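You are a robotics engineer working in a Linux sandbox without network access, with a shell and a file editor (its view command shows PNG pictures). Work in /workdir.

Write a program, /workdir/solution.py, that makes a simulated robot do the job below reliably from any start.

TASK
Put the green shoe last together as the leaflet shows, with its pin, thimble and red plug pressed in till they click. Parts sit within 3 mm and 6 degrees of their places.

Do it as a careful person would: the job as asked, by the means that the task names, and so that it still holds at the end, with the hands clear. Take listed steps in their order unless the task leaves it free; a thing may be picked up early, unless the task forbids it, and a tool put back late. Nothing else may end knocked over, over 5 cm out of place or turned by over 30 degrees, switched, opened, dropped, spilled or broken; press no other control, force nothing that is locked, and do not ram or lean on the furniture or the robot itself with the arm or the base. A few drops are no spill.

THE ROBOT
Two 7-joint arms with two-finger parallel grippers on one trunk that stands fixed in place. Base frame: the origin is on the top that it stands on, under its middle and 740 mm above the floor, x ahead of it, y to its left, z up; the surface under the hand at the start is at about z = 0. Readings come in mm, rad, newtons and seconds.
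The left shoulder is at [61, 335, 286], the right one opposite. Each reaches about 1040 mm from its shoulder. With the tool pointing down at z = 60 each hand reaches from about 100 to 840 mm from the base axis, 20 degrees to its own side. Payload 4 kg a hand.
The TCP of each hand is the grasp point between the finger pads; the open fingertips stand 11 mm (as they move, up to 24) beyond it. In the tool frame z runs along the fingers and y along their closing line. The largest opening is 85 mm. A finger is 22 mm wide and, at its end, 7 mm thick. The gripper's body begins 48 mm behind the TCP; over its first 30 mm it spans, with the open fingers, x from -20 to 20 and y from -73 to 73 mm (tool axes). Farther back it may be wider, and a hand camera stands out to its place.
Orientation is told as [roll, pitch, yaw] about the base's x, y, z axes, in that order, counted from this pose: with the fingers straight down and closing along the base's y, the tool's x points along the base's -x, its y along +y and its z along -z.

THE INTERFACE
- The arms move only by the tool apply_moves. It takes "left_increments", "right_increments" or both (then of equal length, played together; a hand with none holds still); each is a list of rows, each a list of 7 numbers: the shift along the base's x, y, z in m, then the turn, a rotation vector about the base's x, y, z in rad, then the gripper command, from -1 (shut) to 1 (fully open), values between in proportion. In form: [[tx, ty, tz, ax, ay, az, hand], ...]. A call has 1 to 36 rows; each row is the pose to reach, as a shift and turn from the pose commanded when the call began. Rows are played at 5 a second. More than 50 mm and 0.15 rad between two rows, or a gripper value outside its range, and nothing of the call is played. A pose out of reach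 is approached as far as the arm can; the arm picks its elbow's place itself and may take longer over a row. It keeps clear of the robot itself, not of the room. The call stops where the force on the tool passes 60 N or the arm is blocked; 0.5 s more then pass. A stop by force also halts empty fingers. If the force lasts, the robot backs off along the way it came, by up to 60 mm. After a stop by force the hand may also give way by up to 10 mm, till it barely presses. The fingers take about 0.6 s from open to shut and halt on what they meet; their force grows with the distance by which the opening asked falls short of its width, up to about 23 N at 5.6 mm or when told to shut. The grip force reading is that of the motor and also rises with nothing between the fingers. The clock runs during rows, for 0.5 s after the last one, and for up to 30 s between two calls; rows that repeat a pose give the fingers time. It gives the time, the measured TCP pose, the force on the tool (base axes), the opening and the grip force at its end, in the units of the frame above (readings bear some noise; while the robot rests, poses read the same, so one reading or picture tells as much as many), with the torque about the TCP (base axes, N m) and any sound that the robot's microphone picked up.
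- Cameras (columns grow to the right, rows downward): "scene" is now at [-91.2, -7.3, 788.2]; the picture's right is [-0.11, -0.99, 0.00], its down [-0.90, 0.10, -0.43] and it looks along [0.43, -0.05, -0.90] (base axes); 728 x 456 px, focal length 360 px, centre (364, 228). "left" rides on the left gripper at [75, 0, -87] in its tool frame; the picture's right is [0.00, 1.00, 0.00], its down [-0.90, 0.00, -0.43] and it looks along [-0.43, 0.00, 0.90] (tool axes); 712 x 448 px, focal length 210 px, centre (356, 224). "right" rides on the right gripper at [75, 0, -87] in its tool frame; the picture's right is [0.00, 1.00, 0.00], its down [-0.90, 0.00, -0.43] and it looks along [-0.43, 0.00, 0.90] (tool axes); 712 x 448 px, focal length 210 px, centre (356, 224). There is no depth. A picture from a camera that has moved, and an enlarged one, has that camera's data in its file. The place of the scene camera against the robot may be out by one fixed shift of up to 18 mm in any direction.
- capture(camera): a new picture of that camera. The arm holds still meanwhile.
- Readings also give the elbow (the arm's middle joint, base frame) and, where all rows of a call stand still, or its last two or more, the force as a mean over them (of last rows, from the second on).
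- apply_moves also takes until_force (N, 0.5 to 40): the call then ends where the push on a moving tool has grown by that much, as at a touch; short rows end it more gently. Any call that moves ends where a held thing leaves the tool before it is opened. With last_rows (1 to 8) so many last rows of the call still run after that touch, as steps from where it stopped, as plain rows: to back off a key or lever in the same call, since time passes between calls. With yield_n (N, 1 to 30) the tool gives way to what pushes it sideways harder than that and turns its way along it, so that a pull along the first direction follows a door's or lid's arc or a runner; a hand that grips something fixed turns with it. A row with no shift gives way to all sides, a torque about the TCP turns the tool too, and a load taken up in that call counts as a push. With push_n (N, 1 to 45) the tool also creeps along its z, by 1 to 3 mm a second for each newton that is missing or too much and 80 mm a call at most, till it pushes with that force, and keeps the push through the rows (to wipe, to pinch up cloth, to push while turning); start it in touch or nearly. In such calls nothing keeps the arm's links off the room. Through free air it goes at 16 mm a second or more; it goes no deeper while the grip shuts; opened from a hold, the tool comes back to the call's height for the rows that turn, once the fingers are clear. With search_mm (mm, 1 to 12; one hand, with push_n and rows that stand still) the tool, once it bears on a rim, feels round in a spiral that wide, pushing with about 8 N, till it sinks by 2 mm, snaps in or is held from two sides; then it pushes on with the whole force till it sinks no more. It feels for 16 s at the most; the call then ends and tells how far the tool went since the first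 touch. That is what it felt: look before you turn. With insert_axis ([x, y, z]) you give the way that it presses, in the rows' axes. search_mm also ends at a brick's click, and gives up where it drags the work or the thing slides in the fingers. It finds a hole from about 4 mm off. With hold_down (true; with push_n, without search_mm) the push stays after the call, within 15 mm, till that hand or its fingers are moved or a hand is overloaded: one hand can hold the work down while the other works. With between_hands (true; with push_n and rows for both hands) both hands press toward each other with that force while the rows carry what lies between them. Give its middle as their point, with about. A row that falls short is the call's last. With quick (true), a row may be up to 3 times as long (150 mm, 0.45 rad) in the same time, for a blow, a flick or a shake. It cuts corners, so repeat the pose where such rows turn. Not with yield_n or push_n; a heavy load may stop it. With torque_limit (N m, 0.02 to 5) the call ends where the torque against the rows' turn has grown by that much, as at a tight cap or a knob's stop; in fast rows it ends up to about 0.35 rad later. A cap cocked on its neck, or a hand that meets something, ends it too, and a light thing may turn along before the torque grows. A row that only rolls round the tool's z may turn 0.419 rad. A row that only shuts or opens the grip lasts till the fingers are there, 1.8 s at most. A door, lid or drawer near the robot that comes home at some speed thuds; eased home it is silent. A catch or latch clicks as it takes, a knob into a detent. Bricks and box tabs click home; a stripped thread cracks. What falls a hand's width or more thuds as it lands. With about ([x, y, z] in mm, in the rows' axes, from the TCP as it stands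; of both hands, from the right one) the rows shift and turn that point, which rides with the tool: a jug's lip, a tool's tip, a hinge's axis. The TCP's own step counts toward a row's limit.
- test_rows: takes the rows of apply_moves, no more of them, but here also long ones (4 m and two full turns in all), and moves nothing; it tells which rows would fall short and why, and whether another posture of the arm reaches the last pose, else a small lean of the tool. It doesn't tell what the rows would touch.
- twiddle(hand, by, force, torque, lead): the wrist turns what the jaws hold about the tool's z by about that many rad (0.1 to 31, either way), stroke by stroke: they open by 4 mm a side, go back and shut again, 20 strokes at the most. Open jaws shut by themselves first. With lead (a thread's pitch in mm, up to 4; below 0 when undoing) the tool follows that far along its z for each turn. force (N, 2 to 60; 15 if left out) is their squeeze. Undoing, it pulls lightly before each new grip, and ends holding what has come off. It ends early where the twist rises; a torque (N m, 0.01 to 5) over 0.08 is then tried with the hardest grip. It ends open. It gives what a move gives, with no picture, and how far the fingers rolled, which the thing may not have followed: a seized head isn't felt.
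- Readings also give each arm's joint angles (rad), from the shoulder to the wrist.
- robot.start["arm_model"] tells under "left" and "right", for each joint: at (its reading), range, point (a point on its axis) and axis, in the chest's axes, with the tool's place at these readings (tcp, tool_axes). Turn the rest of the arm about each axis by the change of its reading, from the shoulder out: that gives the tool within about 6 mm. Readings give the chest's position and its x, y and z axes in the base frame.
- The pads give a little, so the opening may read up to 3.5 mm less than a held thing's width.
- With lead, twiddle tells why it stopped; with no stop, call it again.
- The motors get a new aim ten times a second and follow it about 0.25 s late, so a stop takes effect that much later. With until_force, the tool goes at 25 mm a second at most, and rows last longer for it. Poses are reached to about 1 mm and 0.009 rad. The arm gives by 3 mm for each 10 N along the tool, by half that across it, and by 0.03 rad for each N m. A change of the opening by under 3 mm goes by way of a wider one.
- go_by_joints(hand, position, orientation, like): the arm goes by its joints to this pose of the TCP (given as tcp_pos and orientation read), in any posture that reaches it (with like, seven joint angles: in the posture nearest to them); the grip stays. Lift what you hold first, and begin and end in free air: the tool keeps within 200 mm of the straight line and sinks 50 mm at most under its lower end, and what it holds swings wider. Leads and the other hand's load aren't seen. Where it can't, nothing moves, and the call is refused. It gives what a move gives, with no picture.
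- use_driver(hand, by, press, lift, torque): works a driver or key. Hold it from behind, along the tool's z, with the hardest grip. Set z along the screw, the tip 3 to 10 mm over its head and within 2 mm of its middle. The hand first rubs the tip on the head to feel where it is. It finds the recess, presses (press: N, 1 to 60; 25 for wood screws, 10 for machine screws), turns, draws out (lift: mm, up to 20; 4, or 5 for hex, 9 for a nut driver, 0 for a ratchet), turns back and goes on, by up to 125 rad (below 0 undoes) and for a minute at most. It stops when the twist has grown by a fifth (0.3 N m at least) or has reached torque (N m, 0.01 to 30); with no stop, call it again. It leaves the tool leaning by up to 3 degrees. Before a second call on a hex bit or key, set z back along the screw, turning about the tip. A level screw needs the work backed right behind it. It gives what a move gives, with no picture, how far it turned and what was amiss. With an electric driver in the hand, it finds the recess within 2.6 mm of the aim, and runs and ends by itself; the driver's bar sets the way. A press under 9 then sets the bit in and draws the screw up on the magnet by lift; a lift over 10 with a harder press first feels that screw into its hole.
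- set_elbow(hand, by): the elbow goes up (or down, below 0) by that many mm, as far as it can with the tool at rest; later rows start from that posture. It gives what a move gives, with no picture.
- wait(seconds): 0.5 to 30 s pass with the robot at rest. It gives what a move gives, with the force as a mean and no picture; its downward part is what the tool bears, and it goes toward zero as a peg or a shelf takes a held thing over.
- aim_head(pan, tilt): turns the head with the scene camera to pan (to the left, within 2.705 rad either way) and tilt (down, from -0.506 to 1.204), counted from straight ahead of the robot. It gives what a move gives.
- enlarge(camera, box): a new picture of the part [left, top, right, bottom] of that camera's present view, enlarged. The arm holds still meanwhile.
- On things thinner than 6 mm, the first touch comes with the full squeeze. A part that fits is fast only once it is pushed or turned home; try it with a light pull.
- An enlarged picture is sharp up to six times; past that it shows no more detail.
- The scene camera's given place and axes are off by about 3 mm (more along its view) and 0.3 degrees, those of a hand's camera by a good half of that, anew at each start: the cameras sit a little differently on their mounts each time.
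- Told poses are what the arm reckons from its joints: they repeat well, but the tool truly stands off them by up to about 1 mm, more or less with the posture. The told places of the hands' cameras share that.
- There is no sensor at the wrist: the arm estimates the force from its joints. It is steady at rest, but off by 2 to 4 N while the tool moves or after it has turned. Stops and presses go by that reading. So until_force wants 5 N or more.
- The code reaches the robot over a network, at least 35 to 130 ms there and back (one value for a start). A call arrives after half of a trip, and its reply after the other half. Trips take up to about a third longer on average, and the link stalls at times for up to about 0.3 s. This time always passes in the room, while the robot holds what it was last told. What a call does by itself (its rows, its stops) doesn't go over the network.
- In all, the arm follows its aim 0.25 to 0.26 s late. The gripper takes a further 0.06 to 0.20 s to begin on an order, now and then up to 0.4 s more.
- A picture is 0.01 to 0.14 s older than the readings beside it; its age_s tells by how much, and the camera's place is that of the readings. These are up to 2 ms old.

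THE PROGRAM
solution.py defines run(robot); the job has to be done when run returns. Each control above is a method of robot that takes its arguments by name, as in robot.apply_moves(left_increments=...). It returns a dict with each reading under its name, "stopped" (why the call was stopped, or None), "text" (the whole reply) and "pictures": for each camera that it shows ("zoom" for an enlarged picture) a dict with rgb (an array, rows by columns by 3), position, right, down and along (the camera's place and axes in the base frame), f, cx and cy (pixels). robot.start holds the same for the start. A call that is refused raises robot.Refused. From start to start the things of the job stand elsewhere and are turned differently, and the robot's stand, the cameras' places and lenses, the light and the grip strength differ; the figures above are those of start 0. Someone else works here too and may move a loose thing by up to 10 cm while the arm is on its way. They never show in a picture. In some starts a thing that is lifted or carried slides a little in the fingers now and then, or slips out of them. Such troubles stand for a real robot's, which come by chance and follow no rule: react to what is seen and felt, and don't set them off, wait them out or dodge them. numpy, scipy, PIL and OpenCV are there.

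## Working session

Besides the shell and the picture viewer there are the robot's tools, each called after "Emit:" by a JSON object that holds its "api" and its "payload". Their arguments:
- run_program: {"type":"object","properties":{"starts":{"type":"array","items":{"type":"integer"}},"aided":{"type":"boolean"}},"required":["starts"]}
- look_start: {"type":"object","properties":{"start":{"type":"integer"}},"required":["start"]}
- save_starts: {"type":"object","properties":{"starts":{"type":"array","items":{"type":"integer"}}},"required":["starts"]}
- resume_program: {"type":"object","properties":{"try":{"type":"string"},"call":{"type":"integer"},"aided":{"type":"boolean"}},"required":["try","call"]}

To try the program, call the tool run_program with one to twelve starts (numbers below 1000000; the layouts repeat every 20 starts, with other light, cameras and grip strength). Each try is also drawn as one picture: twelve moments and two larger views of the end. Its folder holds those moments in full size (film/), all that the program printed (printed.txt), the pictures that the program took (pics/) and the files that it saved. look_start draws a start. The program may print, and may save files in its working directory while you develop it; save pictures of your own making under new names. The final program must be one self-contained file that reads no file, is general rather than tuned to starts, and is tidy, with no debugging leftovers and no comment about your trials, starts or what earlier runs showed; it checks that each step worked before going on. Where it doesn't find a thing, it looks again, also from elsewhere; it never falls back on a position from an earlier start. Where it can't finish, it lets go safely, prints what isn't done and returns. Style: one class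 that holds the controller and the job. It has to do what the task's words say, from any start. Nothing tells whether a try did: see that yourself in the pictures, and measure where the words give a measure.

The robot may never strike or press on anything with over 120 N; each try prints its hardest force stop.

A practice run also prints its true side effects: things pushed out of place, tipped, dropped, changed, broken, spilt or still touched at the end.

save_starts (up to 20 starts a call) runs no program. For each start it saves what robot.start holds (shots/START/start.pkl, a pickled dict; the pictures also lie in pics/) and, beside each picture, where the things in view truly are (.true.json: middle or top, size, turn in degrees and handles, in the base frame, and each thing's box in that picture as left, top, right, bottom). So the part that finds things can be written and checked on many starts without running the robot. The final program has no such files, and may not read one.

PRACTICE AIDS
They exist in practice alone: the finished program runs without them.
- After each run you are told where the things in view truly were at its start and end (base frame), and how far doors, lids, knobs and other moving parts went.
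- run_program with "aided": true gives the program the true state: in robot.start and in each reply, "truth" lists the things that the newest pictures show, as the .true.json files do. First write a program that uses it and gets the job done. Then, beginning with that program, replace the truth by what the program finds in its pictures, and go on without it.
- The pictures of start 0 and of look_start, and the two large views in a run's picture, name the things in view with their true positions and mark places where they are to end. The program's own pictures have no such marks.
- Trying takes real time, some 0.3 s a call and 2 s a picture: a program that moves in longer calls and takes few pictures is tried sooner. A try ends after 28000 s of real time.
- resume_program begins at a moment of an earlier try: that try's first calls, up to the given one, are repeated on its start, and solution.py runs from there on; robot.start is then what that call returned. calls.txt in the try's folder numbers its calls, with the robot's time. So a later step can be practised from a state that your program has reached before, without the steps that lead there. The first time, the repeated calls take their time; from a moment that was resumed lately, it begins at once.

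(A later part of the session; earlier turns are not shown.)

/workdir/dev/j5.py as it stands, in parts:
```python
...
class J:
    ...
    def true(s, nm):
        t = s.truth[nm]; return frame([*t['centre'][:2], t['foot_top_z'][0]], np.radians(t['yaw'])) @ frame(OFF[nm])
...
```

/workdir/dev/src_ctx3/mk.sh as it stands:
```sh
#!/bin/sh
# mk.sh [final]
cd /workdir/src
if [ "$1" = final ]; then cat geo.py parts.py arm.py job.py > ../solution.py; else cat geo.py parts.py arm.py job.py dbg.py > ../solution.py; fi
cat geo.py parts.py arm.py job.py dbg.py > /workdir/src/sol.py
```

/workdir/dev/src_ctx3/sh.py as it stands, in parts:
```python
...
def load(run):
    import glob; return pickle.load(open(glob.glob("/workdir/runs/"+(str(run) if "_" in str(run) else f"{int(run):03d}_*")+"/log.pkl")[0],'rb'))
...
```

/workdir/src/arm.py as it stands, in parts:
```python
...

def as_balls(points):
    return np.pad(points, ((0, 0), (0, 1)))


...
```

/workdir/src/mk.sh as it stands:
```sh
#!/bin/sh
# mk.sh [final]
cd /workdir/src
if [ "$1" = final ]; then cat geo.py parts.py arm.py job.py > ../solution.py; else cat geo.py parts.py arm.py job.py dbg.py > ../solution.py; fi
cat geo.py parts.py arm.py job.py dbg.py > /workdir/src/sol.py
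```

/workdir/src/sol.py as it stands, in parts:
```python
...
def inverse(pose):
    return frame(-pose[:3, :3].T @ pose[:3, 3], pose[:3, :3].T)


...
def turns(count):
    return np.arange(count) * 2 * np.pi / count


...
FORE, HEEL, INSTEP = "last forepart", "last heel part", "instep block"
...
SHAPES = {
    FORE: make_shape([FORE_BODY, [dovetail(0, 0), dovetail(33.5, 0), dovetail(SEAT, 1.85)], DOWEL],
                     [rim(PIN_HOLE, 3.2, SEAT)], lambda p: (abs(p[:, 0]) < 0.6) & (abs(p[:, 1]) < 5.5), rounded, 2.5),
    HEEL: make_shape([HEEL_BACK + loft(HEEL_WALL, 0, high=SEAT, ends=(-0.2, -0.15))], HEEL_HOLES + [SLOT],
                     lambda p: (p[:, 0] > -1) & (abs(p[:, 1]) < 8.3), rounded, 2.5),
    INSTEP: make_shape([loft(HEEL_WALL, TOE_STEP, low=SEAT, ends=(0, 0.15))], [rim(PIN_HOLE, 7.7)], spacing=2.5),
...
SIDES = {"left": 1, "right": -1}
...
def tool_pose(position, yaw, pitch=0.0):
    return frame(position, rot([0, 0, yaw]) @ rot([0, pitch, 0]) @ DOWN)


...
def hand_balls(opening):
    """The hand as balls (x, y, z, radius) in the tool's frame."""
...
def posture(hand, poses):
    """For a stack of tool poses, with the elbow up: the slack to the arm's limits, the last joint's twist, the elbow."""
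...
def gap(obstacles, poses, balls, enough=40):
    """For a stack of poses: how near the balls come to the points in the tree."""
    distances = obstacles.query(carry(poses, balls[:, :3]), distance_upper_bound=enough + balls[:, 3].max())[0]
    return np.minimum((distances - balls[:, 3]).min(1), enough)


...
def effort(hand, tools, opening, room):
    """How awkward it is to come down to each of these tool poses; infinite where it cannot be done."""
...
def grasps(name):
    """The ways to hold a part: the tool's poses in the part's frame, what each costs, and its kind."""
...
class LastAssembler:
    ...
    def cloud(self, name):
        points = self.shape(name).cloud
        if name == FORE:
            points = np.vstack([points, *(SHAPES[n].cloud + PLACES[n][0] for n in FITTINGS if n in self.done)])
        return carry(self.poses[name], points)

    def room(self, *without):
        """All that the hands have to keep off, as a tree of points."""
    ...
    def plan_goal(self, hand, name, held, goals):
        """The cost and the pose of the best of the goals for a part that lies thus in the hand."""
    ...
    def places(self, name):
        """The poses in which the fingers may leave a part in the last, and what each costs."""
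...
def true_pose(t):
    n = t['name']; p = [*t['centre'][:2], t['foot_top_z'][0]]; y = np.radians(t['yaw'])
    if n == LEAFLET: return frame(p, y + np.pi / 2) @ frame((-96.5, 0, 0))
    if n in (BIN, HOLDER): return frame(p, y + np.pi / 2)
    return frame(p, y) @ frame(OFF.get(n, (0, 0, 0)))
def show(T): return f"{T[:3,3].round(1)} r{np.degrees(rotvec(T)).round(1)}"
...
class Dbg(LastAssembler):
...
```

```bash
        best = (np.inf, None, None)
        for cost, hand, hold in sorted(choices, key=lambda choice: choice[0]):
            if cost < best[0]:
                onward = self.plan_goal(hand, name, inverse(hold), goals)[0]
                best = min(best, (cost + min(onward, 15), hand, hold), key=lambda choice: choice[0])
        if best[1] is None:
            raise RuntimeError(f"neither hand can get at the {name}")
        return best[1:]

    def plan_goal(self, hand, name, held, goals):
        """The cost and the pose of the best of the goals for a part that lies thus in the hand."""
        tools, balls = goals.poses @ inverse(held), hand_balls(WIDTHS[name] + 8)
        costs = goals.costs + np.where(lowest(tools, balls) > 0.4, 0, np.inf)
        if goals.in_last:
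            costs += np.where(gap(cKDTree(self.cloud(FORE)), tools, balls, 3) > 1.2, 2 * np.maximum(0, -tools[:, 2, 0]), np.inf)
            if name in BLOCKS:
                camera_at_toe = tools[:, :3, 0] @ self.poses[FORE][:3, 0] > 0
                costs += np.where(camera_at_toe, 0, np.inf if name == HEEL else 1.0)
        good = np.isfinite(costs)
        costs[good] += effort(hand, tools[good], opening_for(name), self.room(name, FORE if goals.in_last else name))
        return costs.min(), goals.poses[costs.argmin()]

    def places(self, name):
        """The poses in which the fingers may leave a part in the last, and what each costs."""
        point, entry = PLACES[name]
        ways = [(0, 0)]
        if name in FITTINGS:
            highest = entry - {PIN: 10, THIMBLE: 8, PLUG: 3}[name]
            ways = list(product(np.arange(1, highest + 0.1, 1 if name == PLUG else 2), turns(24)))
        return SimpleNamespace(poses=np.array([self.poses[FORE] @ frame(point + UP * z, yaw) for z, yaw in ways]),
                               costs=np.array([z / entry for z, _ in ways]), in_last=True)

    def spots(self, name):
        """Free places on the table where a part is easy to take again, and what each costs."""
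        shape, room = SHAPES[name], self.room(name)
        points = np.array(list(product(range(140, 480, 30), range(-270, 271, 30), [0])), float)
        free = np.minimum(room.query(points + 20 * UP)[0] - shape.radius, 70)
        tools = np.array([tool_pose(point + 40 * UP, np.pi) for point in points])
        efforts = np.minimum([effort(hand, tools, WIDEST, room) for hand in SIDES], 8)
        costs = np.where(free > 10, (70 - free) / 15, 30) + efforts.mean(0) + efforts.min(0)
        ways = [(pose, 0) for pose in rests(name, shape, False)[:1]]
        ways += [(pose, 4) for pose in rests(name, shape, True)[:1]]
        goals = [(frame(points[k], yaw) @ pose, costs[k] + price)
                 for k, yaw, (pose, price) in product(np.argsort(costs)[:10], turns(24), ways)]
        poses, costs = (np.array(column) for column in zip(*goals))
        return SimpleNamespace(poses=poses, costs=costs - costs.min(), in_last=False)

    def stands(self, poses):
        """The best of these poses for the forepart, and how awkward each makes the rest of the job."""
        free = np.minimum(gap(self.room(FORE), poses, as_balls(SHAPES[FORE].few), 60),
                          gap(self.room(FORE, HEEL), poses, as_balls(SHAPES[HEEL].few), 60))
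        costs = np.where(free > 12, (60 - free) / 15, 30) + length(poses[:, :2, 3] - self.poses[FORE][:2, 3]) / 600
        for count, name in zip((1200, 500, 300, 240), (HEEL, INSTEP, PIN, THIMBLE)):
            order = np.argsort(costs)[:count]
            poses, costs = poses[order], costs[order]
            if name in BLOCKS:
                holds, prices, _ = grasps(name)
                holds = [holds[np.where(holds[:, 0, 0] > 0, prices, np.inf).argmin()]]
            else:
                holds = presses(name)[::3 if name == THIMBLE else 1]
            room = self.room(*BLOCKS[:2 if name == HEEL else 3])
            efforts = [np.min([effort(hand, poses @ hold, opening_for(name), room) for hold in holds], 0) for hand in SIDES]
            costs = costs + np.minimum(np.min(efforts, 0), 20) + np.minimum(efforts, 6).mean(0) / 2
        return SimpleNamespace(poses=poses, costs=costs, in_last=False)

    def station(self, name):
        """The hand and the tool's pose with which to press a part home."""
        tools, room = self.poses[FORE] @ presses(name), self.room(FORE)
        choices = []
        for hand in SIDES:
            costs = effort(hand, tools, 30, room) + length(self.tool(hand)[:3, 3] - tools[0, :3, 3]) / 100
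            costs += [0.3 * length(rotvec(tool @ inverse(self.tool(hand)))) for tool in tools]
            choices.append((costs.min(), hand, presses(name)[costs.argmin()]))
        cost, hand, press = min(choices, key=lambda choice: choice[0])
        if not np.isfinite(cost):
            raise RuntimeError(f"neither hand can get over the place of the {name}")
        return hand, press

    # ------------------------------------------------------------ handling the parts

    def pick_up(self, name, goals):
        """Take a part from the table; give the hand that holds it."""
        hand, hold = self.plan_grasp(name, goals)
        self.make_way_for(hand)
        opening = opening_for(name)

        def hover(level):
            tool = self.poses[name] @ hold
            return raised(tool, level - lowest(tool[None], hand_balls(WIDTHS[name]))[0] + 60 * max(0, -tool[2, 0]))

        self.openings[hand] = opening
        self.travel(hand, hover(105))
        self.confirm(hand, name, 10)
        way = np.array([raised(self.poses[name] @ hold, height) for height in (0, 20, 45, 75)])
        for other in [other for other in self.poses if other != name]:
            if gap(cKDTree(self.cloud(other)), way, hand_balls(opening)).min() < 12:
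                self.measure(hand, other, 8)
        if gap(self.room(name), way, hand_balls(opening)).min() < 1.5:
            raise RuntimeError(f"there is no room for the fingers at the {name}")
        top = self.cloud(name)[:, 2].max()
        self.go(hand, hover(top + 15))
        self.confirm(hand, name)
        self.go(hand, hover(top + 4))
        self.go(hand, self.poses[name] @ hold, 6, until_force=10)
        self.grip(hand, 0, touching=True)
        held = inverse(self.tool(hand)) @ self.poses.pop(name)
        held[1, 3] -= (held @ hold)[1, 3]
        self.load = SimpleNamespace(name=name, hand=hand, held=held, first=held)
        self.check_load(hand)
        if not np.isfinite(self.measure_load(hand, standing=True)):
            self.release(hand)
            raise RuntimeError(f"the {name} was not gripped well")
        self.go(hand, raised(self.aims[hand], 25), 6)
        return hand

    def holding(self, pose):
        """The tool's pose that brings the load to this pose."""
        return pose @ inverse(self.load.held)

    def release(self, hand):
        """Let go of the load and draw the fingers off it; give its pose."""
        name, pose, self.load = self.load.name, self.tool(hand) @ self.load.held, None
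        self.grip(hand, WIDTHS[name] + (22 if name in BLOCKS else 9), touching=True)
        self.rise(hand, carry(pose, SHAPES[name].corners)[:, 2].max() + 15)
        return pose

    def set_down(self, hand, goals):
        name = self.load.name
        cost, pose = self.plan_goal(hand, name, self.load.held, goals)
        if not np.isfinite(cost):
            raise RuntimeError(f"there is no place in reach for the {name}")
        self.travel(hand, self.holding(raised(pose, 30)))
        self.measure_load(hand)
        if self.move(hand, self.holding(raised(pose, 5)), 5, until_force=10):
            self.move(hand, self.holding(raised(pose, -0.7)), 2, touching=True, until_force=12)
        self.poses[name] = resting(SHAPES[name], self.release(hand))

    def insert(self, hand, name, goal):
        """Bring the load over its place in the last and slide it in as far as the goal."""
        point, entry = PLACES[name]
        goal = inverse(self.poses[FORE]) @ goal
        left = goal[2, 3] - point[2]

        def at(height, aside=(0, 0)):
            tool = self.holding(self.poses[FORE] @ raised(goal, height - left))
            return shifted(tool, rot(yaw_of(tool[:3, :3] @ DOWN) * UP) @ (*aside, 0))

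        def look():
            slid = self.measure_load(hand)
            if not np.isfinite(slid):
                raise RuntimeError(f"the {name} cannot be made out in the fingers")
            return slid

        above = 50 if name in (*BLOCKS, PIN) else entry + 8
        lookout = at(above + 12, (20 * (name in FITTINGS), 0))
        self.travel(hand, raised(lookout, 70 * max(0, -lookout[2, 0])))
        look()
        self.confirm(hand, FORE, 8)
        self.measure(hand, FORE, 2, np.array([*point[:2], SEAT if name in BLOCKS else PRESS_POINTS[name][2]]))
        if name == INSTEP:
            for height in (above, entry + 4):
                self.go(hand, shifted(at(height), 3 * self.poses[FORE][:3, 0]), 6, until_force=10)
        else:
            self.go(hand, at(above))
        for aside in ASIDES:
            self.go(hand, at(entry + 3, aside), 5)
            if look() > 0.3:
                self.go(hand, at(entry + 3, aside), 5)
            for height in (max(left, entry - 5), left - 1.5 * (name in BLOCKS)):
                part = at(height, aside) @ self.load.held
                free = self.move(hand, self.holding(part), 2.5, touching=True, until_force=18)
                slid = look()
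                lag = (self.tool(hand) @ self.load.held - part)[2, 3]
                self.trace("slide", hand, name, aside, free, slid, lag)
                if not free or lag > 2.5:
                    break
            else:
                self.release(hand)
                return
        raise RuntimeError(f"the {name} does not go in")

    def seat(self, name):
        """See whether a part is in its place and press it home if need be; tell whether it is there."""
        hand, press = self.station(name)
        self.make_way_for(hand)
        pressed = False
        for _ in range(3):
            self.openings[hand] = 60
            self.travel(hand, raised(self.poses[FORE] @ press @ frame((25, 0, 0)), PLACES[name][1] + 25))
            height = self.inspect(hand, name)
            if height is None:
                return False
            if height < 1.8 and (name in BLOCKS or self.clicked or pressed):
                return True
            tool = self.poses[FORE] @ press
            self.openings[hand] = 0
            self.go(hand, raised(tool, height + 20), 4)
            self.go(hand, raised(tool, height + 3), 8)
            for depth in (5, 9, 13):
                self.move(hand, raised(tool, -depth), 1.5, touching=True)
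                self.trace("press", hand, name, depth, self.tool(hand)[2, 3] - tool[2, 3])
                if self.clicked or name in BLOCKS:
                    break
            pressed = True
            self.move(hand, raised(tool, PLACES[name][1] + 25), 8)
        raise RuntimeError(f"the {name} does not go home")

    def make_room(self):
        """Move the forepart if the last cannot well be built where it lies."""
        here = self.stands(self.poses[FORE][None]).costs[0]
        if here > GOOD_STAND:
            grid = product(range(140, 480, 30), range(-150, 151, 30), turns(12))
            goals = self.stands(np.array([frame((x, y, 0), yaw) for x, y, yaw in grid]))
            self.trace("stand", "left", here, goals.costs.min())
            if here > goals.costs.min() + 2:
                goals.costs -= goals.costs.min()
                self.set_down(self.pick_up(FORE, goals), goals)
                self.survey([FORE])

    def bring(self, name):
        """Take a part to its place in the last, or else to where it can be taken better; tell which."""
        self.survey([FORE, name])
        if FORE not in self.poses or name not in self.poses:
            raise RuntimeError(f"the {name if FORE in self.poses else FORE} cannot be found")
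        if name == HEEL:
            self.make_room()
        goals = self.places(name)
        hand = self.pick_up(name, goals)
        cost, goal = self.plan_goal(hand, name, self.load.held, goals)
        if not np.isfinite(cost):
            self.set_down(hand, self.spots(name))
            return False
        self.clicked = False
        self.insert(hand, name, goal)
        return True

    def clear_hands(self):
        """Put down what is held and lift the hands off the work."""
        if self.load:
            self.rise(self.load.hand, 95)
            self.set_down(self.load.hand, self.spots(self.load.name))
        for hand in SIDES:
            if self.openings[hand] == 0:
                self.grip(hand, self.width(hand) + 10, touching=True)
            self.rise(hand, 125)

    def install(self, name):
        """Get one part home, trying anew after mishaps; tell whether it is done."""
        for _ in range(9):
            try:
                self.clear_hands()
                if FORE not in self.poses:
                    self.survey([FORE])
                lost = name not in self.poses and FORE in self.poses
                if (lost and self.seat(name)) or (self.bring(name) and self.seat(name)):
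                    self.done.append(name)
                    return True
            except RuntimeError as trouble:
                print(f"Trying again: {trouble}.")
        return False

    def prepare(self):
        """Clear the view, get to know the cameras and find everything."""
        self.call("aim_head", pan=0.0, tilt=1.12)
        self.park(*SIDES)
        table = np.array(list(product(range(60, 300, 10), range(-250, 250, 10), [0])))
        for camera in self.lenses:
            self.lenses[camera] = self.call("capture", camera=camera)["pictures"][camera]
            view = make_view(self.lenses[camera])
            self.greys[camera] = np.median(view.tints[indices(view, project(view, table))], 0)
        for hand in SIDES:
            self.calibrate_hand_camera(hand)
        self.survey()
        self.calibrate_scene_camera()
        if len(self.poses) < len(self.loose_things()):
            self.survey(self.loose_things())

    def finish(self):
        """Leave nothing in the hands, and the hands clear of the work."""
        try:
            self.clear_hands()
        except RuntimeError:
            if self.load:
                hand = self.load.hand
                self.move(hand, raised(self.aims[hand], -lowest(self.aims[hand][None], self.balls(hand))[0]), 5, until_force=8)
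                self.release(hand)
        self.park(*SIDES)

    def run(self):
        steps = [HEEL, INSTEP, *FITTINGS]
        try:
            self.prepare()
            all(self.install(name) for name in steps)
            self.finish()
        except RuntimeError as trouble:
            print(f"Stopped: {trouble}.")
        left = [name for name in steps if name not in self.done]
        print("Not in place: " + ", ".join(left) + "." if left else "The shoe last is put together.")


def run(robot):
    LastAssembler(robot).run()
E
python3 - <<'E'
g=open('/workdir/src/geo.py').read()
g=g.replace('''def widened(''','''def has_tint(view, shape, pose, tint):
    """Whether enough of a shape shows in this tint."""
    pixels = project(view, carry(pose, shape.few))
    return np.sum(tint_mask(view, tint)[indices(view, pixels)] & in_picture(view, pixels)) > 0.08 * len(pixels)


def hidden(shape, pose, view, points):
    """Which of very many points a shape hides in the view."""
    outline, pixels = project(view, carry(pose, shape.corners)), project(view, points)
    out = np.all((pixels > outline.min(0)) & (pixels < outline.max(0)), 1)
    out[out] = covered(shape, carry(inverse(pose), view.eye), carry(inverse(pose), points[out]))
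    return out


def widened(''')
g=g.replace('''def yaw_of(''','''def carry_about(pose, pivot, turn, shift):
    """The pose turned by a rotation vector about one of its own points, then shifted."""
    centre = carry(pose, pivot)
    return frame(centre + shift - rot(turn) @ centre, rot(turn)) @ pose


def yaw_of(''')
g=g.replace('''        turn = rot(step[3:])
        pose = frame(centre + step[:3] - turn @ centre, turn) @ pose
''','''        pose = carry_about(pose, pivot, step[3:], step[:3])
''')
g=g.replace('''def lean_of(pose):
    return np.arccos(np.clip(pose[2, 2], -1, 1))


''','')
open('/workdir/src/geo.py','w').write(g)
a=open('/workdir/src/arm.py').read()
a=a.replace('''def grasps(name):''','''def effort(hand, tools, opening, room):
    """How awkward it is to come down to each of these tool poses; infinite where it cannot be done."""
    cost = np.full(len(tools), np.inf)
    slack, twist, _ = posture(hand, tools)
    slack = np.minimum(slack, posture(hand, raised(tools, 100))[0])
    good = (slack > 0) & (tools[:, 2, 2] < -0.58)
    if good.any():
        balls, tools, slack, twist = hand_balls(opening), tools[good], slack[good], abs(twist[good])
        free = np.min([gap(room, raised(tools, height), balls) for height in (0, 20, 45, 75, 105)], 0)
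        free = np.minimum(free, forearm_gap(room, hand, tools))
        cost[good] = (np.maximum(0, 40 - slack) / 30 + 0.15 * twist + 2 * np.maximum(0, twist - 2.5)
                      + length(tools[:, :2, 3] - SHOULDERS[hand][:2]) / 500
                      + np.where(free > 3, 8 * np.exp(-np.maximum(free, 0) / 8), np.inf))
    return cost


def opening_for(name):
    return min(WIDEST, WIDTHS[name] + (30 if name in BLOCKS else 18))


def presses(name):
    """The tool's poses, in the last's frame, in which the shut fingertips touch a part that is home."""
    yaws = (np.pi / 2, -np.pi / 2) if name == PIN else turns(12)
    return np.array([tool_pose(PRESS_POINTS[name] + (fingertip(0) - 1) * UP, yaw) for yaw in yaws])


def grasps(name):''')
open('/workdir/src/arm.py','w').write(a)
j=open('/workdir/src/job.py').read()
j=j.replace('''class LastAssembler:''','''# The shifts, along and across the line of sight, with which a part is offered to its place one after the other.
ASIDES = [(0, 0), (0, 0), (0.9, 0), (-0.9, 0), (0, 0.8), (0, -0.8), (1.7, 0), (-1.7, 0),
          (1, 1), (-1, -1), (1, -1), (-1, 1)]
GOOD_STAND = 9.0


class LastAssembler:''')
open('/workdir/src/job.py','w').write(j)
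E
cat > dbg.py <<'E'


import pickle, time, traceback
np.set_printoptions(suppress=True, linewidth=200)
OFF = {FORE: (-50.1, -5.8, 0), HEEL: (55, -3, 0), INSTEP: (-6.1, -3.4, -36)}
def true_pose(t):
    n = t['name']; p = [*t['centre'][:2], t['foot_top_z'][0]]; y = np.radians(t['yaw'])
    if n == LEAFLET: return frame(p, y + np.pi / 2) @ frame((-96.5, 0, 0))
    if n in (BIN, HOLDER): return frame(p, y + np.pi / 2)
    return frame(p, y) @ frame(OFF.get(n, (0, 0, 0)))
def show(T): return f"{T[:3,3].round(1)} r{np.degrees(rotvec(T)).round(1)}"
def pack(v): return dict(jpg=cv2.imencode('.jpg', v.rgb, [1, 95])[1], position=v.eye.copy(), right=v.pose[:3, 0], down=v.pose[:3, 1], along=v.pose[:3, 2], f=v.f, cx=v.centre[0], cy=v.centre[1])
LINES = []
_print = print
def note(*a): LINES.append(' '.join(str(x) for x in a))
def print(*a): note('!!', *a); _print(*a)
class Dbg(LastAssembler):
    def __init__(s, robot):
        s.log = []; s.truth = {t['name']: t for t in robot.start.get('truth') or []}; s.n = 0
        super().__init__(robot)
    def call(s, control, **k):
        r = super().call(control, **k); s.n += 1
        for t in r.get('truth') or []: s.truth[t['name']] = t
        extra = [l[:200] for l in r['text'].split('\n') if not l.startswith(('left_', 'right_', 'time', 'chest', 'head', 'left joints', 'right joints'))]
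        if (extra or r.get('stopped')) and control not in ('enlarge', 'capture', 'set_elbow'): note('   >>', s.n, control, extra, 'STOPPED:', r.get('stopped'), 'w', s.width('left'), s.width('right'))
        return r
    def overview(s, camera):
        v = super().overview(camera); s.log.append(dict(tag='over ' + camera, pic=pack(v), grey=s.greys[camera], poses=dict(s.poses), done=list(s.done), truth=dict(s.truth))); return v
    def trace(s, what, hand, *a):
        if what in ('measure', 'load', 'find', 'inspect'):
            name, v, T0, T, share = a; m = s.shape(name).middle
            note(f'  [{s.n}/{len(s.log)}] {what} {hand[0]} {name[:9]} {share:.2f} moved', (carry(T, m) - carry(T0, m)).round(1), np.degrees(rotvec(T @ inverse(T0))).round(1), 'at', T[:3, 3].round(1))
            s.log.append(dict(tag=what + ' ' + name[-6:], name=name, stage=1 + len(s.done), pic=pack(v), T=T, T0=T0, hand=hand, grey=s.greys[hand], tool=s.tool(hand) if hand in SIDES else None, w=s.width(hand) if hand in SIDES else None, poses=dict(s.poses)))
        else: note(f'  [{s.n}] {what}', hand, [round(float(x), 2) if isinstance(x, float) else x for x in a], 'F', s.now[hand + '_force'])
    def plan_grasp(s, name, goals):
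        t = time.process_time(); hand, hold = super().plan_grasp(name, goals); T = s.poses[name] @ hold
        note(f'[{s.n}] t={s.now["time"]} GRASP', name, hand, T[:3, 3].round(), 'tilt', np.degrees(np.arcsin(T[2, 0])).round(), 'twist', posture(hand, T[None])[1].round(2), 'cpu', round(time.process_time() - t, 1)); return hand, hold
    def prepare(s):
        super().prepare()
        note('scene error', s.camera_errors['scene'].round(1))
        for n in s.loose_things():
            if n not in s.poses: note('MISSING', n)
            elif n in s.truth: note('  err', n, (carry(s.poses[n], SHAPES[n].middle) - carry(true_pose(s.truth[n]), SHAPES[n].middle)).round(1))
        if ONLY_SURVEY: raise RuntimeError('survey only')
def run(robot):
    s = Dbg(robot); t = time.process_time()
    try: s.run(); print('DONE', len(s.done), 't', s.now['time'], 'calls', s.n, 'cpu', round(time.process_time() - t))
    except Exception: print(traceback.format_exc())
    finally: pickle.dump(s.log, open('log.pkl', 'wb')); open('trace.txt', 'w').write('\n'.join(LINES))
ONLY_SURVEY = False
E
cat > plan0.py <<'E'
from sol import *
import json,sys,builtins
print=builtins.print
class R: pass
for st in (eval(sys.argv[1]) if len(sys.argv)>1 else range(20)):
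    r=R(); r.start=pickle.load(open(f'../shots/{st}/start.pkl','rb')); s=Dbg(r); LINES.clear()
    for c in ('scene','left','right'):
        for t in json.load(open(f'../shots/{st}/pics/000_{c}.true.json'))['things']:
            if t['name'] in SHAPES: s.poses[t['name']]=true_pose(t)
    t=time.time(); here=s.stands(s.poses[FORE][None]).costs[0]
    grid = product(range(140, 480, 30), range(-150, 151, 30), turns(12))
    goals = s.stands(np.array([frame((x, y, 0), yaw) for x, y, yaw in grid])); best=goals.costs.min()
    out=[f'{st} here {here:.1f} best {best:.1f} ({time.time()-t:.0f}s)']
    def desc(n,hand,hold,goals):
        T=s.poses[n]@hold; e=effort(hand,T[None],opening_for(n),s.room(n))[0]; c,g=s.plan_goal(hand,n,inverse(hold),goals)
        out.append(f"{n.split()[-1][:4] if n!=HEEL else 'heel'} {hand[0]} {np.degrees(np.arcsin(T[2,0])):.0f} {e:.1f}>{c:.1f}"); return c,g
    try:
        if here>GOOD_STAND and here>best+2:
            goals.costs-=best; hand,hold=s.plan_grasp(FORE,goals); c,g=desc(FORE,hand,hold,goals); s.poses[FORE]=g
        for n in (HEEL,INSTEP)+FITTINGS:
            if n not in s.poses: continue
            for k in range(3):
                goals=s.places(n); hand,hold=s.plan_grasp(n,goals); c,g=desc(n,hand,hold,goals)
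                if np.isfinite(c): break
                c,g=s.plan_goal(hand,n,inverse(hold),s.spots(n)); s.poses[n]=g; out.append(f'down {c:.1f}')
            del s.poses[n]; s.station(n); s.done.append(n)
    except RuntimeError as e: out.append('!!!! '+str(e))
    print(' | '.join(out),flush=True)
E
./mk.sh; (python3 plan0.py "range(10)" > /tmp/a.txt 2>&1 & python3 plan0.py "range(10,20)" > /tmp/b.txt 2>&1; wait); cat /tmp/a.txt /tmp/b.txt
```

```text
0 here 10.7 best 6.8 (19s) | fore l 0 1.4>1.2 | heel l 15 1.3>1.2 | bloc r 0 1.3>1.9 | pin r 0 0.9>1.2 | thim r 0 0.9>1.1 | plug r 15 3.9>1.5
1 here 7.7 best 5.4 (23s) | heel l 0 1.5>1.3 | bloc l -15 0.6>1.7 | pin r 0 1.0>1.3 | thim r -15 0.5>1.2 | plug r 0 2.1>1.1
2 here 35.3 best 5.8 (17s) | fore l 0 1.5>1.1 | heel l 0 1.3>0.9 | bloc l 0 1.3>1.0 | pin l 0 1.7>1.5 | thim l 0 1.2>1.0 | plug r 0 1.3>1.3
3 here 10.4 best 5.6 (19s) | fore r -30 0.5>0.9 | heel l 0 0.9>0.9 | bloc l -15 0.8>inf | down 0.8 | bloc r 0 1.3>1.6 | pin r 0 1.3>1.3 | thim r 0 0.9>0.9 | plug r -30 0.5>2.2
4 here 60.9 best 7.6 (18s) | fore l 0 1.2>1.0 | heel r 0 1.0>2.4 | bloc r 0 1.2>1.8 | pin l 0 1.1>1.5 | thim l -15 1.2>1.4 | plug l 0 1.2>1.3
5 here 15.7 best 6.1 (20s) | fore l 0 1.1>2.0 | heel r 0 1.2>1.4 | bloc l -15 1.5>1.5 | thim r -30 0.5>2.0 | plug r 0 1.4>1.2
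6 here 13.1 best 7.0 (19s) | fore r -15 1.1>0.8 | heel l 0 1.7>1.0 | bloc r 0 1.2>1.6 | pin l 0 1.2>1.6 | thim r 0 0.9>0.9 | plug r 0 0.9>1.2
7 here 48.7 best 10.2 (16s) | fore r 0 2.6>2.2 | heel r 0 0.9>1.1 | bloc l -15 1.5>2.0 | pin l -15 1.2>1.3 | thim r 0 4.0>1.2
8 here 5.9 best 5.3 (23s) | heel r 0 1.7>1.3 | bloc l -45 0.4>inf | down 1.2 | bloc l 0 1.6>0.8 | pin l 0 1.2>1.4 | thim r 15 3.3>1.3 | plug r -30 1.7>2.5
9 here 9.6 best 8.1 (16s) | heel r 0 1.5>2.1 | bloc r 0 1.5>1.8 | pin l 0 1.8>1.4 | thim l 0 2.8>0.9 | plug r -30 1.4>2.4
10 here 8.5 best 5.7 (30s) | heel l 0 1.5>1.5 | bloc r 0 1.7>1.1 | pin l 0 1.3>1.6 | thim r -15 0.5>1.6 | plug l 0 2.5>1.5
11 here 39.1 best 5.8 (28s) | fore l 0 1.0>1.2 | heel l 15 2.0>1.2 | bloc r 0 1.6>0.9 | pin r -15 0.7>1.9 | thim r 0 1.6>1.0 | plug r 0 1.7>1.3
12 here 40.9 best 5.5 (25s) | fore r 0 1.3>1.1 | heel l 0 1.8>1.0 | bloc r 0 1.2>0.9 | pin r 0 1.5>1.5 | thim l 0 1.1>1.1 | plug l 0 2.4>1.3
13 here 9.0 best 5.6 (21s) | heel r 15 2.4>2.6 | bloc l -15 1.3>1.5 | pin r 0 1.2>1.4 | thim r 0 1.6>1.0 | plug r -30 1.2>2.2
14 here 10.4 best 6.8 (13s) | fore l -15 0.9>1.2 | heel r 0 2.1>1.2 | bloc l -45 0.4>inf | down 2.7 | bloc r 0 1.5>1.0 | pin l 0 3.5>1.2 | thim l 0 1.3>1.1 | plug l 0 1.1>1.3
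15 here 7.2 best 5.3 (8s) | heel l 0 0.8>1.2 | bloc l -15 1.0>1.6 | pin r 0 0.9>1.4 | thim r 0 0.9>1.3 | plug r -15 0.6>2.0
16 here 7.0 best 6.3 (16s) | heel l 0 1.3>1.1 | bloc l 0 1.6>1.1 | pin r 0 0.9>1.3 | thim r -15 0.7>1.5 | plug r 0 1.3>1.3
17 here 7.5 best 5.9 (24s) | heel r 0 1.2>1.7 | bloc l -30 1.3>2.0 | pin r 0 2.1>1.4 | thim r -15 1.2>1.4 | plug r 0 0.9>1.2
18 here 10.7 best 5.3 (7s) | fore l 0 1.3>1.0 | heel r 0 1.1>1.1 | bloc l 0 1.0>0.9 | pin r 0 0.9>1.3 | thim l 0 1.2>1.0 | plug r -15 1.3>1.8
19 here 29.7 best 6.5 (20s) | fore l 0 1.2>1.1 | heel r 0 1.3>1.1 | bloc l -15 0.6>inf | down 0.8 | bloc r 0 1.3>1.1 | pin l 0 1.1>1.5 | thim r 15 1.0>1.2 | plug r 0 1.2>1.3
```

```bash
cd /workdir/src; cat > t3.py <<'E'
from sol import *
import json,sys,builtins
print=builtins.print
class R: pass
def mk(st):
    r=R(); r.start=pickle.load(open(f'../shots/{st}/start.pkl','rb')); s=Dbg(r)
    for c in ('scene','left','right'):
        for t in json.load(open(f'../shots/{st}/pics/000_{c}.true.json'))['things']:
            if t['name'] in SHAPES: s.poses[t['name']]=true_pose(t)
    return s
if __name__=='__main__':
    s=mk(8); s.done=[HEEL]; del s.poses[HEEL]; print(show(s.poses[FORE]),show(s.poses[INSTEP]))
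    holds,c,_=grasps(INSTEP); g=s.places(INSTEP); last=cKDTree(s.cloud(FORE))
    for h,k in zip(holds,c):
        T=s.poses[INSTEP]@h; U=s.poses[FORE]@h
        print(np.degrees(np.arcsin(T[2,0])).round(), h[0,0].round(1),[ (effort(hd,T[None],78,s.room(INSTEP))[0].round(1), s.plan_goal(hd,INSTEP,inverse(h),g)[0].round(1), posture(hd,U[None])[0].round()) for hd in SIDES], gap(last,U[None],hand_balls(56)).round(1))
    pts=s.room().data; print(len(pts))
    tools=np.array([tool_pose((x,y,50),a) for x in range(140,480,60) for y in range(-150,150,60) for a in turns(6)])
    for kw in ({},dict(balanced_tree=False),dict(balanced_tree=False,compact_nodes=False),dict(leafsize=64),dict(leafsize=48,balanced_tree=False,compact_nodes=False)):
        t=time.time(); tr=cKDTree(pts,**kw); t1=time.time(); gap(tr,tools,hand_balls(80)); print(kw,round(t1-t,3),round(time.time()-t1,3))
E
python3 t3.py | sed 's/np.float64//g; s/array//g'
```

```text
[289.8  43.    0. ] r[  0.   0. -49.] [195.2 326.7 -36. ] r[  -0.   -0. -104.]
0.0 -1.0 [((inf), (3.4), ([57.])), ((inf), (2.1), ([104.]))] [6.3]
15.0 -1.0 [((inf), (3.5), ([178.])), ((inf), (2.2), ([90.]))] [6.2]
-15.0 -1.0 [((inf), (inf), ([-80.])), ((inf), (2.6), ([116.]))] [6.9]
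30.0 -0.9 [((inf), (3.5), ([154.])), ((inf), (2.3), ([127.]))] [6.]
-30.0 -0.9 [((inf), (inf), ([-47.])), ((inf), (3.0), ([56.]))] [6.7]
45.0 -0.7 [((inf), (3.5), ([102.])), ((inf), (2.7), ([181.]))] [5.4]
-45.0 -0.7 [((0.4), (inf), ([-120.])), ((inf), (inf), ([4.]))] [-0.1]
0.0 1.0 [((inf), (0.8), ([57.])), ((inf), (1.2), ([104.]))] [6.3]
15.0 1.0 [((inf), (inf), ([-80.])), ((inf), (1.3), ([116.]))] [6.9]
-15.0 1.0 [((inf), (1.3), ([178.])), ((inf), (1.7), ([90.]))] [6.2]
30.0 0.9 [((inf), (inf), ([-47.])), ((inf), (1.3), ([56.]))] [6.7]
-30.0 0.9 [((inf), (1.8), ([154.])), ((inf), (2.1), ([127.]))] [6.]
45.0 0.7 [((2.0), (inf), ([-120.])), ((inf), (inf), ([4.]))] [-0.1]
-45.0 0.7 [((inf), (2.2), ([102.])), ((inf), (2.4), ([181.]))] [5.4]
52611
{} 0.01 0.084
{'balanced_tree': False} 0.006 0.096
{'balanced_tree': False, 'compact_nodes': False} 0.005 0.036
{'leafsize': 64} 0.008 0.06
{'leafsize': 48, 'balanced_tree': False, 'compact_nodes': False} 0.004 0.029
```

```bash
cd /workdir/src; python3 - <<'E'
import re
a=open('arm.py').read()
a=a.replace('''def as_balls(''','''def tree(points):
    return cKDTree(points, leafsize=48, balanced_tree=False, compact_nodes=False)


def as_balls(''')
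open('arm.py','w').write(a)
j=open('job.py').read()
j=j.replace('cKDTree(','tree(').replace('(1200, 500, 300, 240)','(800, 300, 150, 100)')
open('job.py','w').write(j)
E
./mk.sh
```

```text
(no output)
```

Emit:
{"api": "run_program", "payload": {"starts": [40,45], "aided": true}}

```text
start 40: the program ran to its end; ended at 424 s after 344 calls; force stops 0; side effects: none; picture: runs/012_start40/film.png
truly, at the start (base frame, mm): last forepart middle [231.0, -85.0, 23.0], turned 24.0 degrees; last heel part middle [269.0, 128.0, 39.0], turned 78.0 degrees; instep block middle [89.0, 152.0, 21.0], turned 9.0 degrees; steel thimble middle [347.0, -135.0, 16.0], turned -42.0 degrees; size plug middle [335.0, -262.0, 23.0], turned -79.0 degrees; parts bin middle [501.0, -425.0, 63.0], turned -94.0 degrees; leaflet middle [490.0, 94.0, 133.0], turned -89.0 degrees; fittings holder middle [326.0, -260.0, 8.0], turned -54.0 degrees
truly, at the end (base frame, mm): last forepart middle [240.0, -138.0, 23.0], turned -120.0 degrees; last heel part middle [291.0, -44.0, 39.0], turned -120.0 degrees; instep block middle [260.0, -98.0, 57.0], turned -120.0 degrees; lock pin middle [250.0, -110.0, 41.0], turned 5.0 degrees; steel thimble middle [306.0, -24.0, 64.0], turned -7.0 degrees; size plug middle [292.0, -50.0, 74.0], turned -50.0 degrees; parts bin middle [501.0, -425.0, 63.0], turned -94.0 degrees; fittings holder middle [326.0, -260.0, 8.0], turned -54.0 degrees; leaflet middle [490.0, 94.0, 133.0], turned -89.0 degrees
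Trying again: the last forepart is not where it was seen.
The shoe last is put together.
DONE 5 t 423.5 calls 344 cpu 59

start 45: the program ran to its end; ended at 663 s after 519 calls; force stops 0; side effects: none; picture: runs/012_start45/film.png
truly, at the start (base frame, mm): last forepart middle [249.0, -122.0, 23.0], turned 115.0 degrees; last heel part middle [188.0, 64.0, 39.0], turned -31.0 degrees; instep block middle [356.0, 228.0, 21.0], turned 78.0 degrees; steel thimble middle [178.0, -267.0, 16.0], turned 48.0 degrees; size plug middle [349.0, -104.0, 7.0], turned -58.0 degrees; leaflet middle [487.0, -50.0, 133.0], turned -87.0 degrees; parts bin middle [501.0, -525.0, 63.0], turned -94.0 degrees; fittings holder middle [276.0, -320.0, 8.0], turned -90.0 degrees
truly, at the end (base frame, mm): last forepart middle [147.0, -110.0, 23.0], turned -120.0 degrees; last heel part middle [197.0, -16.0, 39.0], turned -120.0 degrees; instep block middle [356.0, 228.0, 21.0], turned 78.0 degrees; lock pin middle [138.0, -395.0, 17.0], turned 98.0 degrees; steel thimble middle [178.0, -267.0, 16.0], turned 48.0 degrees; size plug middle [349.0, -104.0, 7.0], turned -58.0 degrees; fittings holder middle [276.0, -320.0, 8.0], turned -90.0 degrees; parts bin middle [501.0, -525.0, 63.0], turned -94.0 degrees
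Trying again: the last heel part is not where it was seen.
Trying again: the last heel part does not go in.
Trying again: the last heel part does not go in.
Trying again: the last heel part does not go home.
Trying again: the last heel part does not go home.
Trying again: the last heel part does not go home.
Trying again: the last heel part does not go home.
Trying again: the last heel part does not go home.
Trying again: the last heel part does not go home.
Not in place: last heel part, instep block, lock pin, steel thimble, size plug.
DONE 0 t 662.7 calls 519 cpu 57
```

```bash
cd /workdir/runs; ls 012_start45; cut -c1-170 012_start45/trace.txt | head -120
```

```text
calls.txt
film
film.png
log.pkl
pics
printed.txt
solution.py
trace.txt
  [10] calibrate left [np.float32(0.9998191), 1.89, -1.31, 1.0] F [-2.3, 0.3, -3.1]
  [13] calibrate right [np.float32(0.99274665), 1.18, 0.28, -0.67] F [0.9, 2.9, -4.4]
  [19/1] find s leaflet 0.98 moved [ 0.3 -0.3 -0. ] [0.  0.  0.1] at [406.  -56.5   0. ]
  [20/2] find s parts bin 0.60 moved [0.1 0.5 0. ] [-0. -0.  0.] at [ 518.6 -532.7    0. ]
  [21/3] find s last fore 0.80 moved [-0.  0.  0.] [-0.  -0.   0.1] at [ 285.  -163.8    0. ]
  [22/4] find s last heel 0.98 moved [-0.2  0.2  0. ] [-0.   0.  -0.1] at [240.5  37.7   0. ]
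  [23/5] find s instep bl 0.89 moved [ 0.1 -0.1  0. ] [ 0.  -0.   0.2] at [367.1 228.9 -36. ]
  [24/6] find s fittings  0.81 moved [-0.4 -0.1  0. ] [-0.  -0.   0.1] at [ 284.6 -321.3    0. ]
  [25/7] find s steel thi 0.95 moved [-0.1  0.1  0. ] [ 0.  0. -0.] at [ 185.4 -267.7    0. ]
  [26/8] find s size plug 0.86 moved [ 0.6 -0.3  0. ] [-0.  -0.  -1.9] at [ 359.5 -102.2    0. ]
  [30] pair left ['size plug', np.float32(1.0), -11.7, -5.81] F [-2.5, 1.1, -2.9]
  [30] pair left ['fittings holder', np.float32(0.3607419), -7.72, 24.24] F [-2.5, 1.1, -2.9]
  [30] pair left ['last forepart', np.float32(0.8981483), -11.1, -4.86] F [-2.5, 1.1, -2.9]
  [30] pair left ['last heel part', np.float32(0.95749575), -8.44, -6.18] F [-2.5, 1.1, -2.9]
  [30] pair left ['instep block', np.float32(0.8637138), -9.04, -8.29] F [-2.5, 1.1, -2.9]
  [34] pair right ['size plug', np.float32(1.0), -9.7, -1.09] F [0.9, 2.9, -4.2]
  [34] pair right ['fittings holder', np.float32(0.6936574), -8.76, 2.03] F [0.9, 2.9, -4.2]
  [34] pair right ['last forepart', np.float32(0.9724203), -8.86, 0.15] F [0.9, 2.9, -4.2]
  [34] pair right ['last heel part', np.float32(0.94956577), -5.96, -2.01] F [0.9, 2.9, -4.2]
  [34] pair right ['instep block', np.float32(0.9166667), -7.07, -5.37] F [0.9, 2.9, -4.2]
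  [49/14] find r lock pin 0.89 moved [-0.4  0.1  0. ] [-0.   0.   0.9] at [ 136.4 -394.4    0. ]
scene error [-4.9 -4.  -8.2]
  err leaflet [ 3.3 -4.3 -0. ]
  err parts bin [ 5.9 -5.8  0. ]
  err last forepart [ 1.2 -1.4  0. ]
  err last heel part [-0.8  0.2  0. ]
  err instep block [-0.8  1.   0. ]
  err fittings holder [-0.2 -1.9  0. ]
  err lock pin [-1.6  0.6  0. ]
  err steel thimble [-0.4 -1.9  0. ]
  err size plug [ 0.9 -1.2  0. ]
  [53] stand left [15.77, 6.14] F [-2.0, 0.8, -2.6]
[53] t=47.2 GRASP last forepart left [ 250. -126.   20.] tilt 0.0 twist [0.04] cpu 0.3
  [56/16] measure l last fore 0.98 moved [0.6 0.6 0. ] [-0.  -0.  -0.1] at [ 276.9 -165.9    0. ]
  [58/17] measure l last fore 0.94 moved [0.1 0.4 0. ] [-0. -0.  0.] at [ 277.  -165.5    0. ]
  [62/18] load l last fore 0.95 moved [ 0.  -1.   1.5] [-0.1  0.1 -0.4] at [ 276.7 -166.7    1.5]
  [67/19] load l last fore 0.92 moved [-0.8 -1.2  0.2] [ 0.1  0.1 -0.1] at [169.4 -60.8  30.7]
[79] t=88.9 GRASP last heel part left [183.  69.  45.] tilt -15.0 twist [0.28] cpu 0.2
  [81/21] measure l last heel 0.10 moved [ 0.9  0.2 -0. ] [ 0.  -0.   3.7] at [235.4  36.    0. ]
!! Trying again: the last heel part is not where it was seen.
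  [83/22] measure l last fore 0.96 moved [ 0.2 -1.   0. ] [-0. -0.  0.] at [170.8 -62.2   0.1]
  [84/23] inspect l last heel 0.19 moved [ 0.   0.  -0.9] [-0.  -0.2  0.1] at [171.1 -62.2  -1. ]
  [92/25] find s last heel 0.95 moved [-0.3  0.   0. ] [-0.  -0.   0.2] at [288.8  42.2   0. ]
[92] t=104.3 GRASP last heel part left [245.  92.  44.] tilt 0.0 twist [0.11] cpu 0.1
  [94/26] measure l last heel 0.96 moved [ 1.5 -0.5  0. ] [-0.   0.  -0.4] at [290.   41.4   0. ]
  [96/27] measure l last heel 0.95 moved [ 0.2 -0.1  0. ] [-0.  0. -0.] at [290.2  41.3   0. ]
  [100/28] load l last heel 0.96 moved [1.3 0.3 0.3] [-0.8 -0.6  0.2] at [291.9  41.1   1.2]
  [105/29] load l last heel 0.93 moved [ 0.1 -0.4  1. ] [1.2 0.  0.6] at [171.7 -62.   62.9]
  [106/30] measure l last fore 0.97 moved [-0.7 -1.6  0. ] [ 0. -0. -0.] at [170.2 -63.8   0.1]
  [107/31] measure l last fore 0.94 moved [ 0.2  0.4 -0. ] [ 0.  0. -0.] at [170.4 -63.5   0.1]
  [110/32] load l last heel 0.87 moved [-0.1 -0.1  0.1] [ 0.2 -0.1  0.1] at [171.  -63.6  38.8]
  [113/33] load l last heel 0.98 moved [0.7 1.1 0.4] [-5.4  3.  -0. ] at [168.9 -65.4  37.8]
  [113] slide left ['last heel part', (0, 0), True, 6.98, 6.78] F [0.4, 0.0, -1.3]
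  [115/34] load l last heel 0.97 moved [ 0.1  0.1 -0. ] [-0.2  0.2  0. ] at [170.2 -63.1  39.3]
  [118/35] load l last heel 0.95 moved [ 0.1 -0.1  0.1] [0.2 0.1 0.4] at [171.2 -63.9  31.4]
  [118] slide left ['last heel part', (0, 0), True, 0.45, 0.38] F [-0.3, -2.4, -1.0]
  [120/36] load l last heel 0.97 moved [-0.1  0.1 -0. ] [-0.2 -0.1 -0.4] at [169.8 -62.9   1.7]
  [120] slide left ['last heel part', (0, 0), True, 0.53, 3.2] F [1.2, 1.5, 4.2]
  [122/37] load l last heel 0.98 moved [ 0.   0.  -0.3] [-0.2 -0.  -0. ] at [171.  -63.2  38.9]
  [125/38] load l last heel 0.94 moved [ 0.1 -0.1  0.1] [0.3 0.2 0.4] at [171.1 -62.6  31. ]
  [125] slide left ['last heel part', (0.9, 0), True, 0.54, -0.06] F [-0.5, 0.7, -1.1]
  [127/39] load l last heel 0.97 moved [-0.1  0.1  0.1] [-0.2 -0.1 -0.3] at [170.5 -62.6   1.6]
  [127] slide left ['last heel part', (0.9, 0), True, 0.47, 3.03] F [-0.7, 0.4, 4.2]
  [129/40] load l last heel 0.98 moved [ 0.1  0.  -0.1] [-0.   0.1  0.1] at [170.3 -64.6  39.2]
  [131/41] load l last heel 0.98 moved [0.6 0.9 0. ] [-4.9  3.1  0.3] at [168.7 -65.7  37.7]
  [131] slide left ['last heel part', (-0.9, 0), True, 6.3, 6.64] F [0.9, 0.2, -0.1]
  [133/42] load l last heel 0.95 moved [-0.1  0.   0.4] [-0.2 -0.1 -0.2] at [169.6 -62.5  39.7]
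  [136/43] load l last heel 0.96 moved [ 0.1  0.4 -0.2] [-1.9  0.7 -0.3] at [169.1 -63.9  32.9]
  [136] slide left ['last heel part', (0, 0.8), True, 2.33, 1.86] F [1.3, 0.9, -3.5]
  [138/44] load l last heel 0.95 moved [-0.   0.   0.4] [-0.1  0.1 -0.1] at [169.  -63.5   1.9]
  [138] slide left ['last heel part', (0, 0.8), True, 0.62, 3.39] F [-1.2, 1.2, 4.0]
  [140/45] load l last heel 0.95 moved [ 0.1 -0.1 -0. ] [0.3 0.1 0.3] at [170.8 -63.9  38.9]
  [143/46] load l last heel 0.97 moved [-0.   0.1 -0.2] [-0.3  0.1 -0.1] at [170.9 -63.7  30.6]
  [143] slide left ['last heel part', (0, -0.8), True, 0.52, -0.4] F [2.1, 0.0, -2.6]
  [145/47] load l last heel 0.95 moved [0.1 0.  0. ] [-0.3  0.4  0.1] at [171.  -64.3   2.2]
  [145] slide left ['last heel part', (0, -0.8), True, 0.53, 3.64] F [-0.5, -0.3, 3.8]
  [147/48] load l last heel 0.96 moved [-0.1 -0.1  0. ] [ 0.5 -0.5  0. ] at [171.6 -61.9  38.4]
  [150/49] load l last heel 0.95 moved [0.  0.  0.2] [-0.1  0.1 -0. ] at [171.6 -62.1  31.5]
  [150] slide left ['last heel part', (1.7, 0), True, 0.31, 0.44] F [-0.2, -0.4, -2.9]
  [152/50] load l last heel 0.95 moved [ 0.1 -0.   0.2] [0.  0.3 0.2] at [171.4 -61.9   2. ]
  [152] slide left ['last heel part', (1.7, 0), True, 0.55, 3.47] F [-0.9, 1.2, 7.4]
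  [154/51] load l last heel 0.93 moved [-0.1 -0.   0. ] [ 0.2 -0.5 -0. ] at [169.7 -65.5  39.1]
  [157/52] load l last heel 0.97 moved [ 1.4  1.7 -0.8] [-6.9  3.3 -0.9] at [168.1 -66.1  37.7]
  [157] slide left ['last heel part', (-1.7, 0), True, 9.38, 6.63] F [0.2, 1.3, -0.1]
  [159/53] load l last heel 0.99 moved [ 0.1 -0.   0. ] [0.1 0.1 0.2] at [170.  -61.4  39.3]
  [161/54] load l last heel 0.98 moved [0.3 0.7 0.6] [-4.2  2.  -0.1] at [168.5 -63.3  36.6]
  [161] slide left ['last heel part', (1, 1), True, 5.63, 5.53] F [0.0, 2.0, -1.8]
  [163/55] load l last heel 0.94 moved [ 0.2 -0.1 -0.3] [-0.1  0.6  0.4] at [170.1 -65.9  39.6]
  [166/56] load l last heel 0.93 moved [-0.1  0.2  0.4] [-1.   0.2 -0.4] at [169.9 -64.8  32.3]
  [166] slide left ['last heel part', (-1, -1), True, 1.64, 1.2] F [0.1, -0.6, -2.2]
  [168/57] load l last heel 0.96 moved [-0.   0.1 -0.4] [-0.7  0.2 -0.2] at [170.8 -64.9   1.5]
  [168] slide left ['last heel part', (-1, -1), True, 1.13, 2.98] F [-0.3, 1.0, 5.9]
  [170/58] load l last heel 0.89 moved [ 0.  -0.   0.2] [0.2 0.  0.2] at [171.9 -62.9  39. ]
  [173/59] load l last heel 0.95 moved [0.1 0.1 0.3] [-0.5  0.4  0.2] at [171.9 -63.   32.1]
  [173] slide left ['last heel part', (1, -1), True, 1.03, 1.0] F [-0.3, 0.5, 0.0]
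  [175/60] load l last heel 0.91 moved [ 0.  -0.   0.2] [-0.1  0.1  0.2] at [172.6 -63.5   1.4]
  [175] slide left ['last heel part', (1, -1), True, 0.48, 2.87] F [-0.2, -1.6, 3.2]
  [177/61] load l last heel 0.91 moved [ 0.   0.2 -0.6] [-1.1  0.6 -0.3] at [168.6 -63.9  39.8]
  [180/62] load l last heel 0.93 moved [ 0.  -0.1  0.1] [ 0.1 -0.   0.1] at [169.5 -63.6  30.8]
  [180] slide left ['last heel part', (-1, 1), True, 0.25, -0.29] F [1.1, -0.4, -2.1]
  [182/63] load l last heel 0.96 moved [0.  0.  0.5] [-0.5  0.2  0.2] at [169.7 -63.8   1.4]
  [182] slide left ['last heel part', (-1, 1), True, 1.06, 2.83] F [-0.6, 0.4, 3.5]
!! Trying again: the last heel part does not go in.
  [187/64] load l last heel 0.86 moved [ 0.1 -0.4  1.6] [ 1.8  1.7 -1. ] at [294.7  19.1  29.1]
[197] t=231.1 GRASP last heel part left [253.  69.  44.] tilt 0.0 twist [0.11] cpu 0.1
  [199/66] measure l last heel 0.97 moved [-1.9  0.4 -0. ] [0.  0.  0.7] at [294.7  19.7   0.3]
  [201/67] measure l last heel 0.95 moved [-0. -0. -0.] [ 0.  0. -0.] at [294.6  19.7   0.3]
  [205/68] load l last heel 0.97 moved [0.6 0.5 0.2] [-0.4 -0.5 -0.1] at [295.2  19.6   1.1]
  [208/69] load l last heel 0.89 moved [ 0.3 -0.4  1. ] [1.1 0.4 0.9] at [171.3 -64.1  63.1]
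  [209/70] measure l last fore 0.97 moved [-1.1 -0.3  0. ] [ 0.  -0.   0.5] at [168.9 -63.5   0.1]
  [210/71] measure l last fore 0.95 moved [ 0.1  0.4 -0. ] [-0.  0.  0.] at [169.  -63.1   0.1]
  [213/72] load l last heel 0.94 moved [-0.   0.1  0.3] [-0.2 -0.1 -0.3] at [169.2 -63.1  39.6]
  [216/73] load l last heel 0.92 moved [ 0.7  0.9 -0.2] [-5.2  3.2  0.8] at [167.8 -65.4  37.3]
  [216] slide left ['last heel part', (0, 0), True, 6.87, 6.26] F [-0.3, 1.3, -0.9]
  [218/74] load l last heel 0.97 moved [-0.1  0.2  0.2] [-0.4 -0.2 -0.6] at [168.5 -62.5  38.9]
  [221/75] load l last heel 0.95 moved [ 0.2  0.1 -0. ] [-0.9  0.8  0.3] at [169.5 -64.   32. ]
  [221] slide left ['last heel part', (0, 0), True, 1.35, 0.91] F [0.5, -2.5, -2.5]
  [223/76] load l last heel 0.97 moved [-0.1 -0.   0. ] [ 0.2 -0.1 -0.1] at [169.  -62.8   1.8]
  [223] slide left ['last heel part', (0, 0), True, 0.32, 3.21] F [0.6, 0.7, 5.4]
  [225/77] load l last heel 0.98 moved [0.  0.1 0.3] [-0.3 -0.1  0. ] at [169.3 -62.4  39.7]
```

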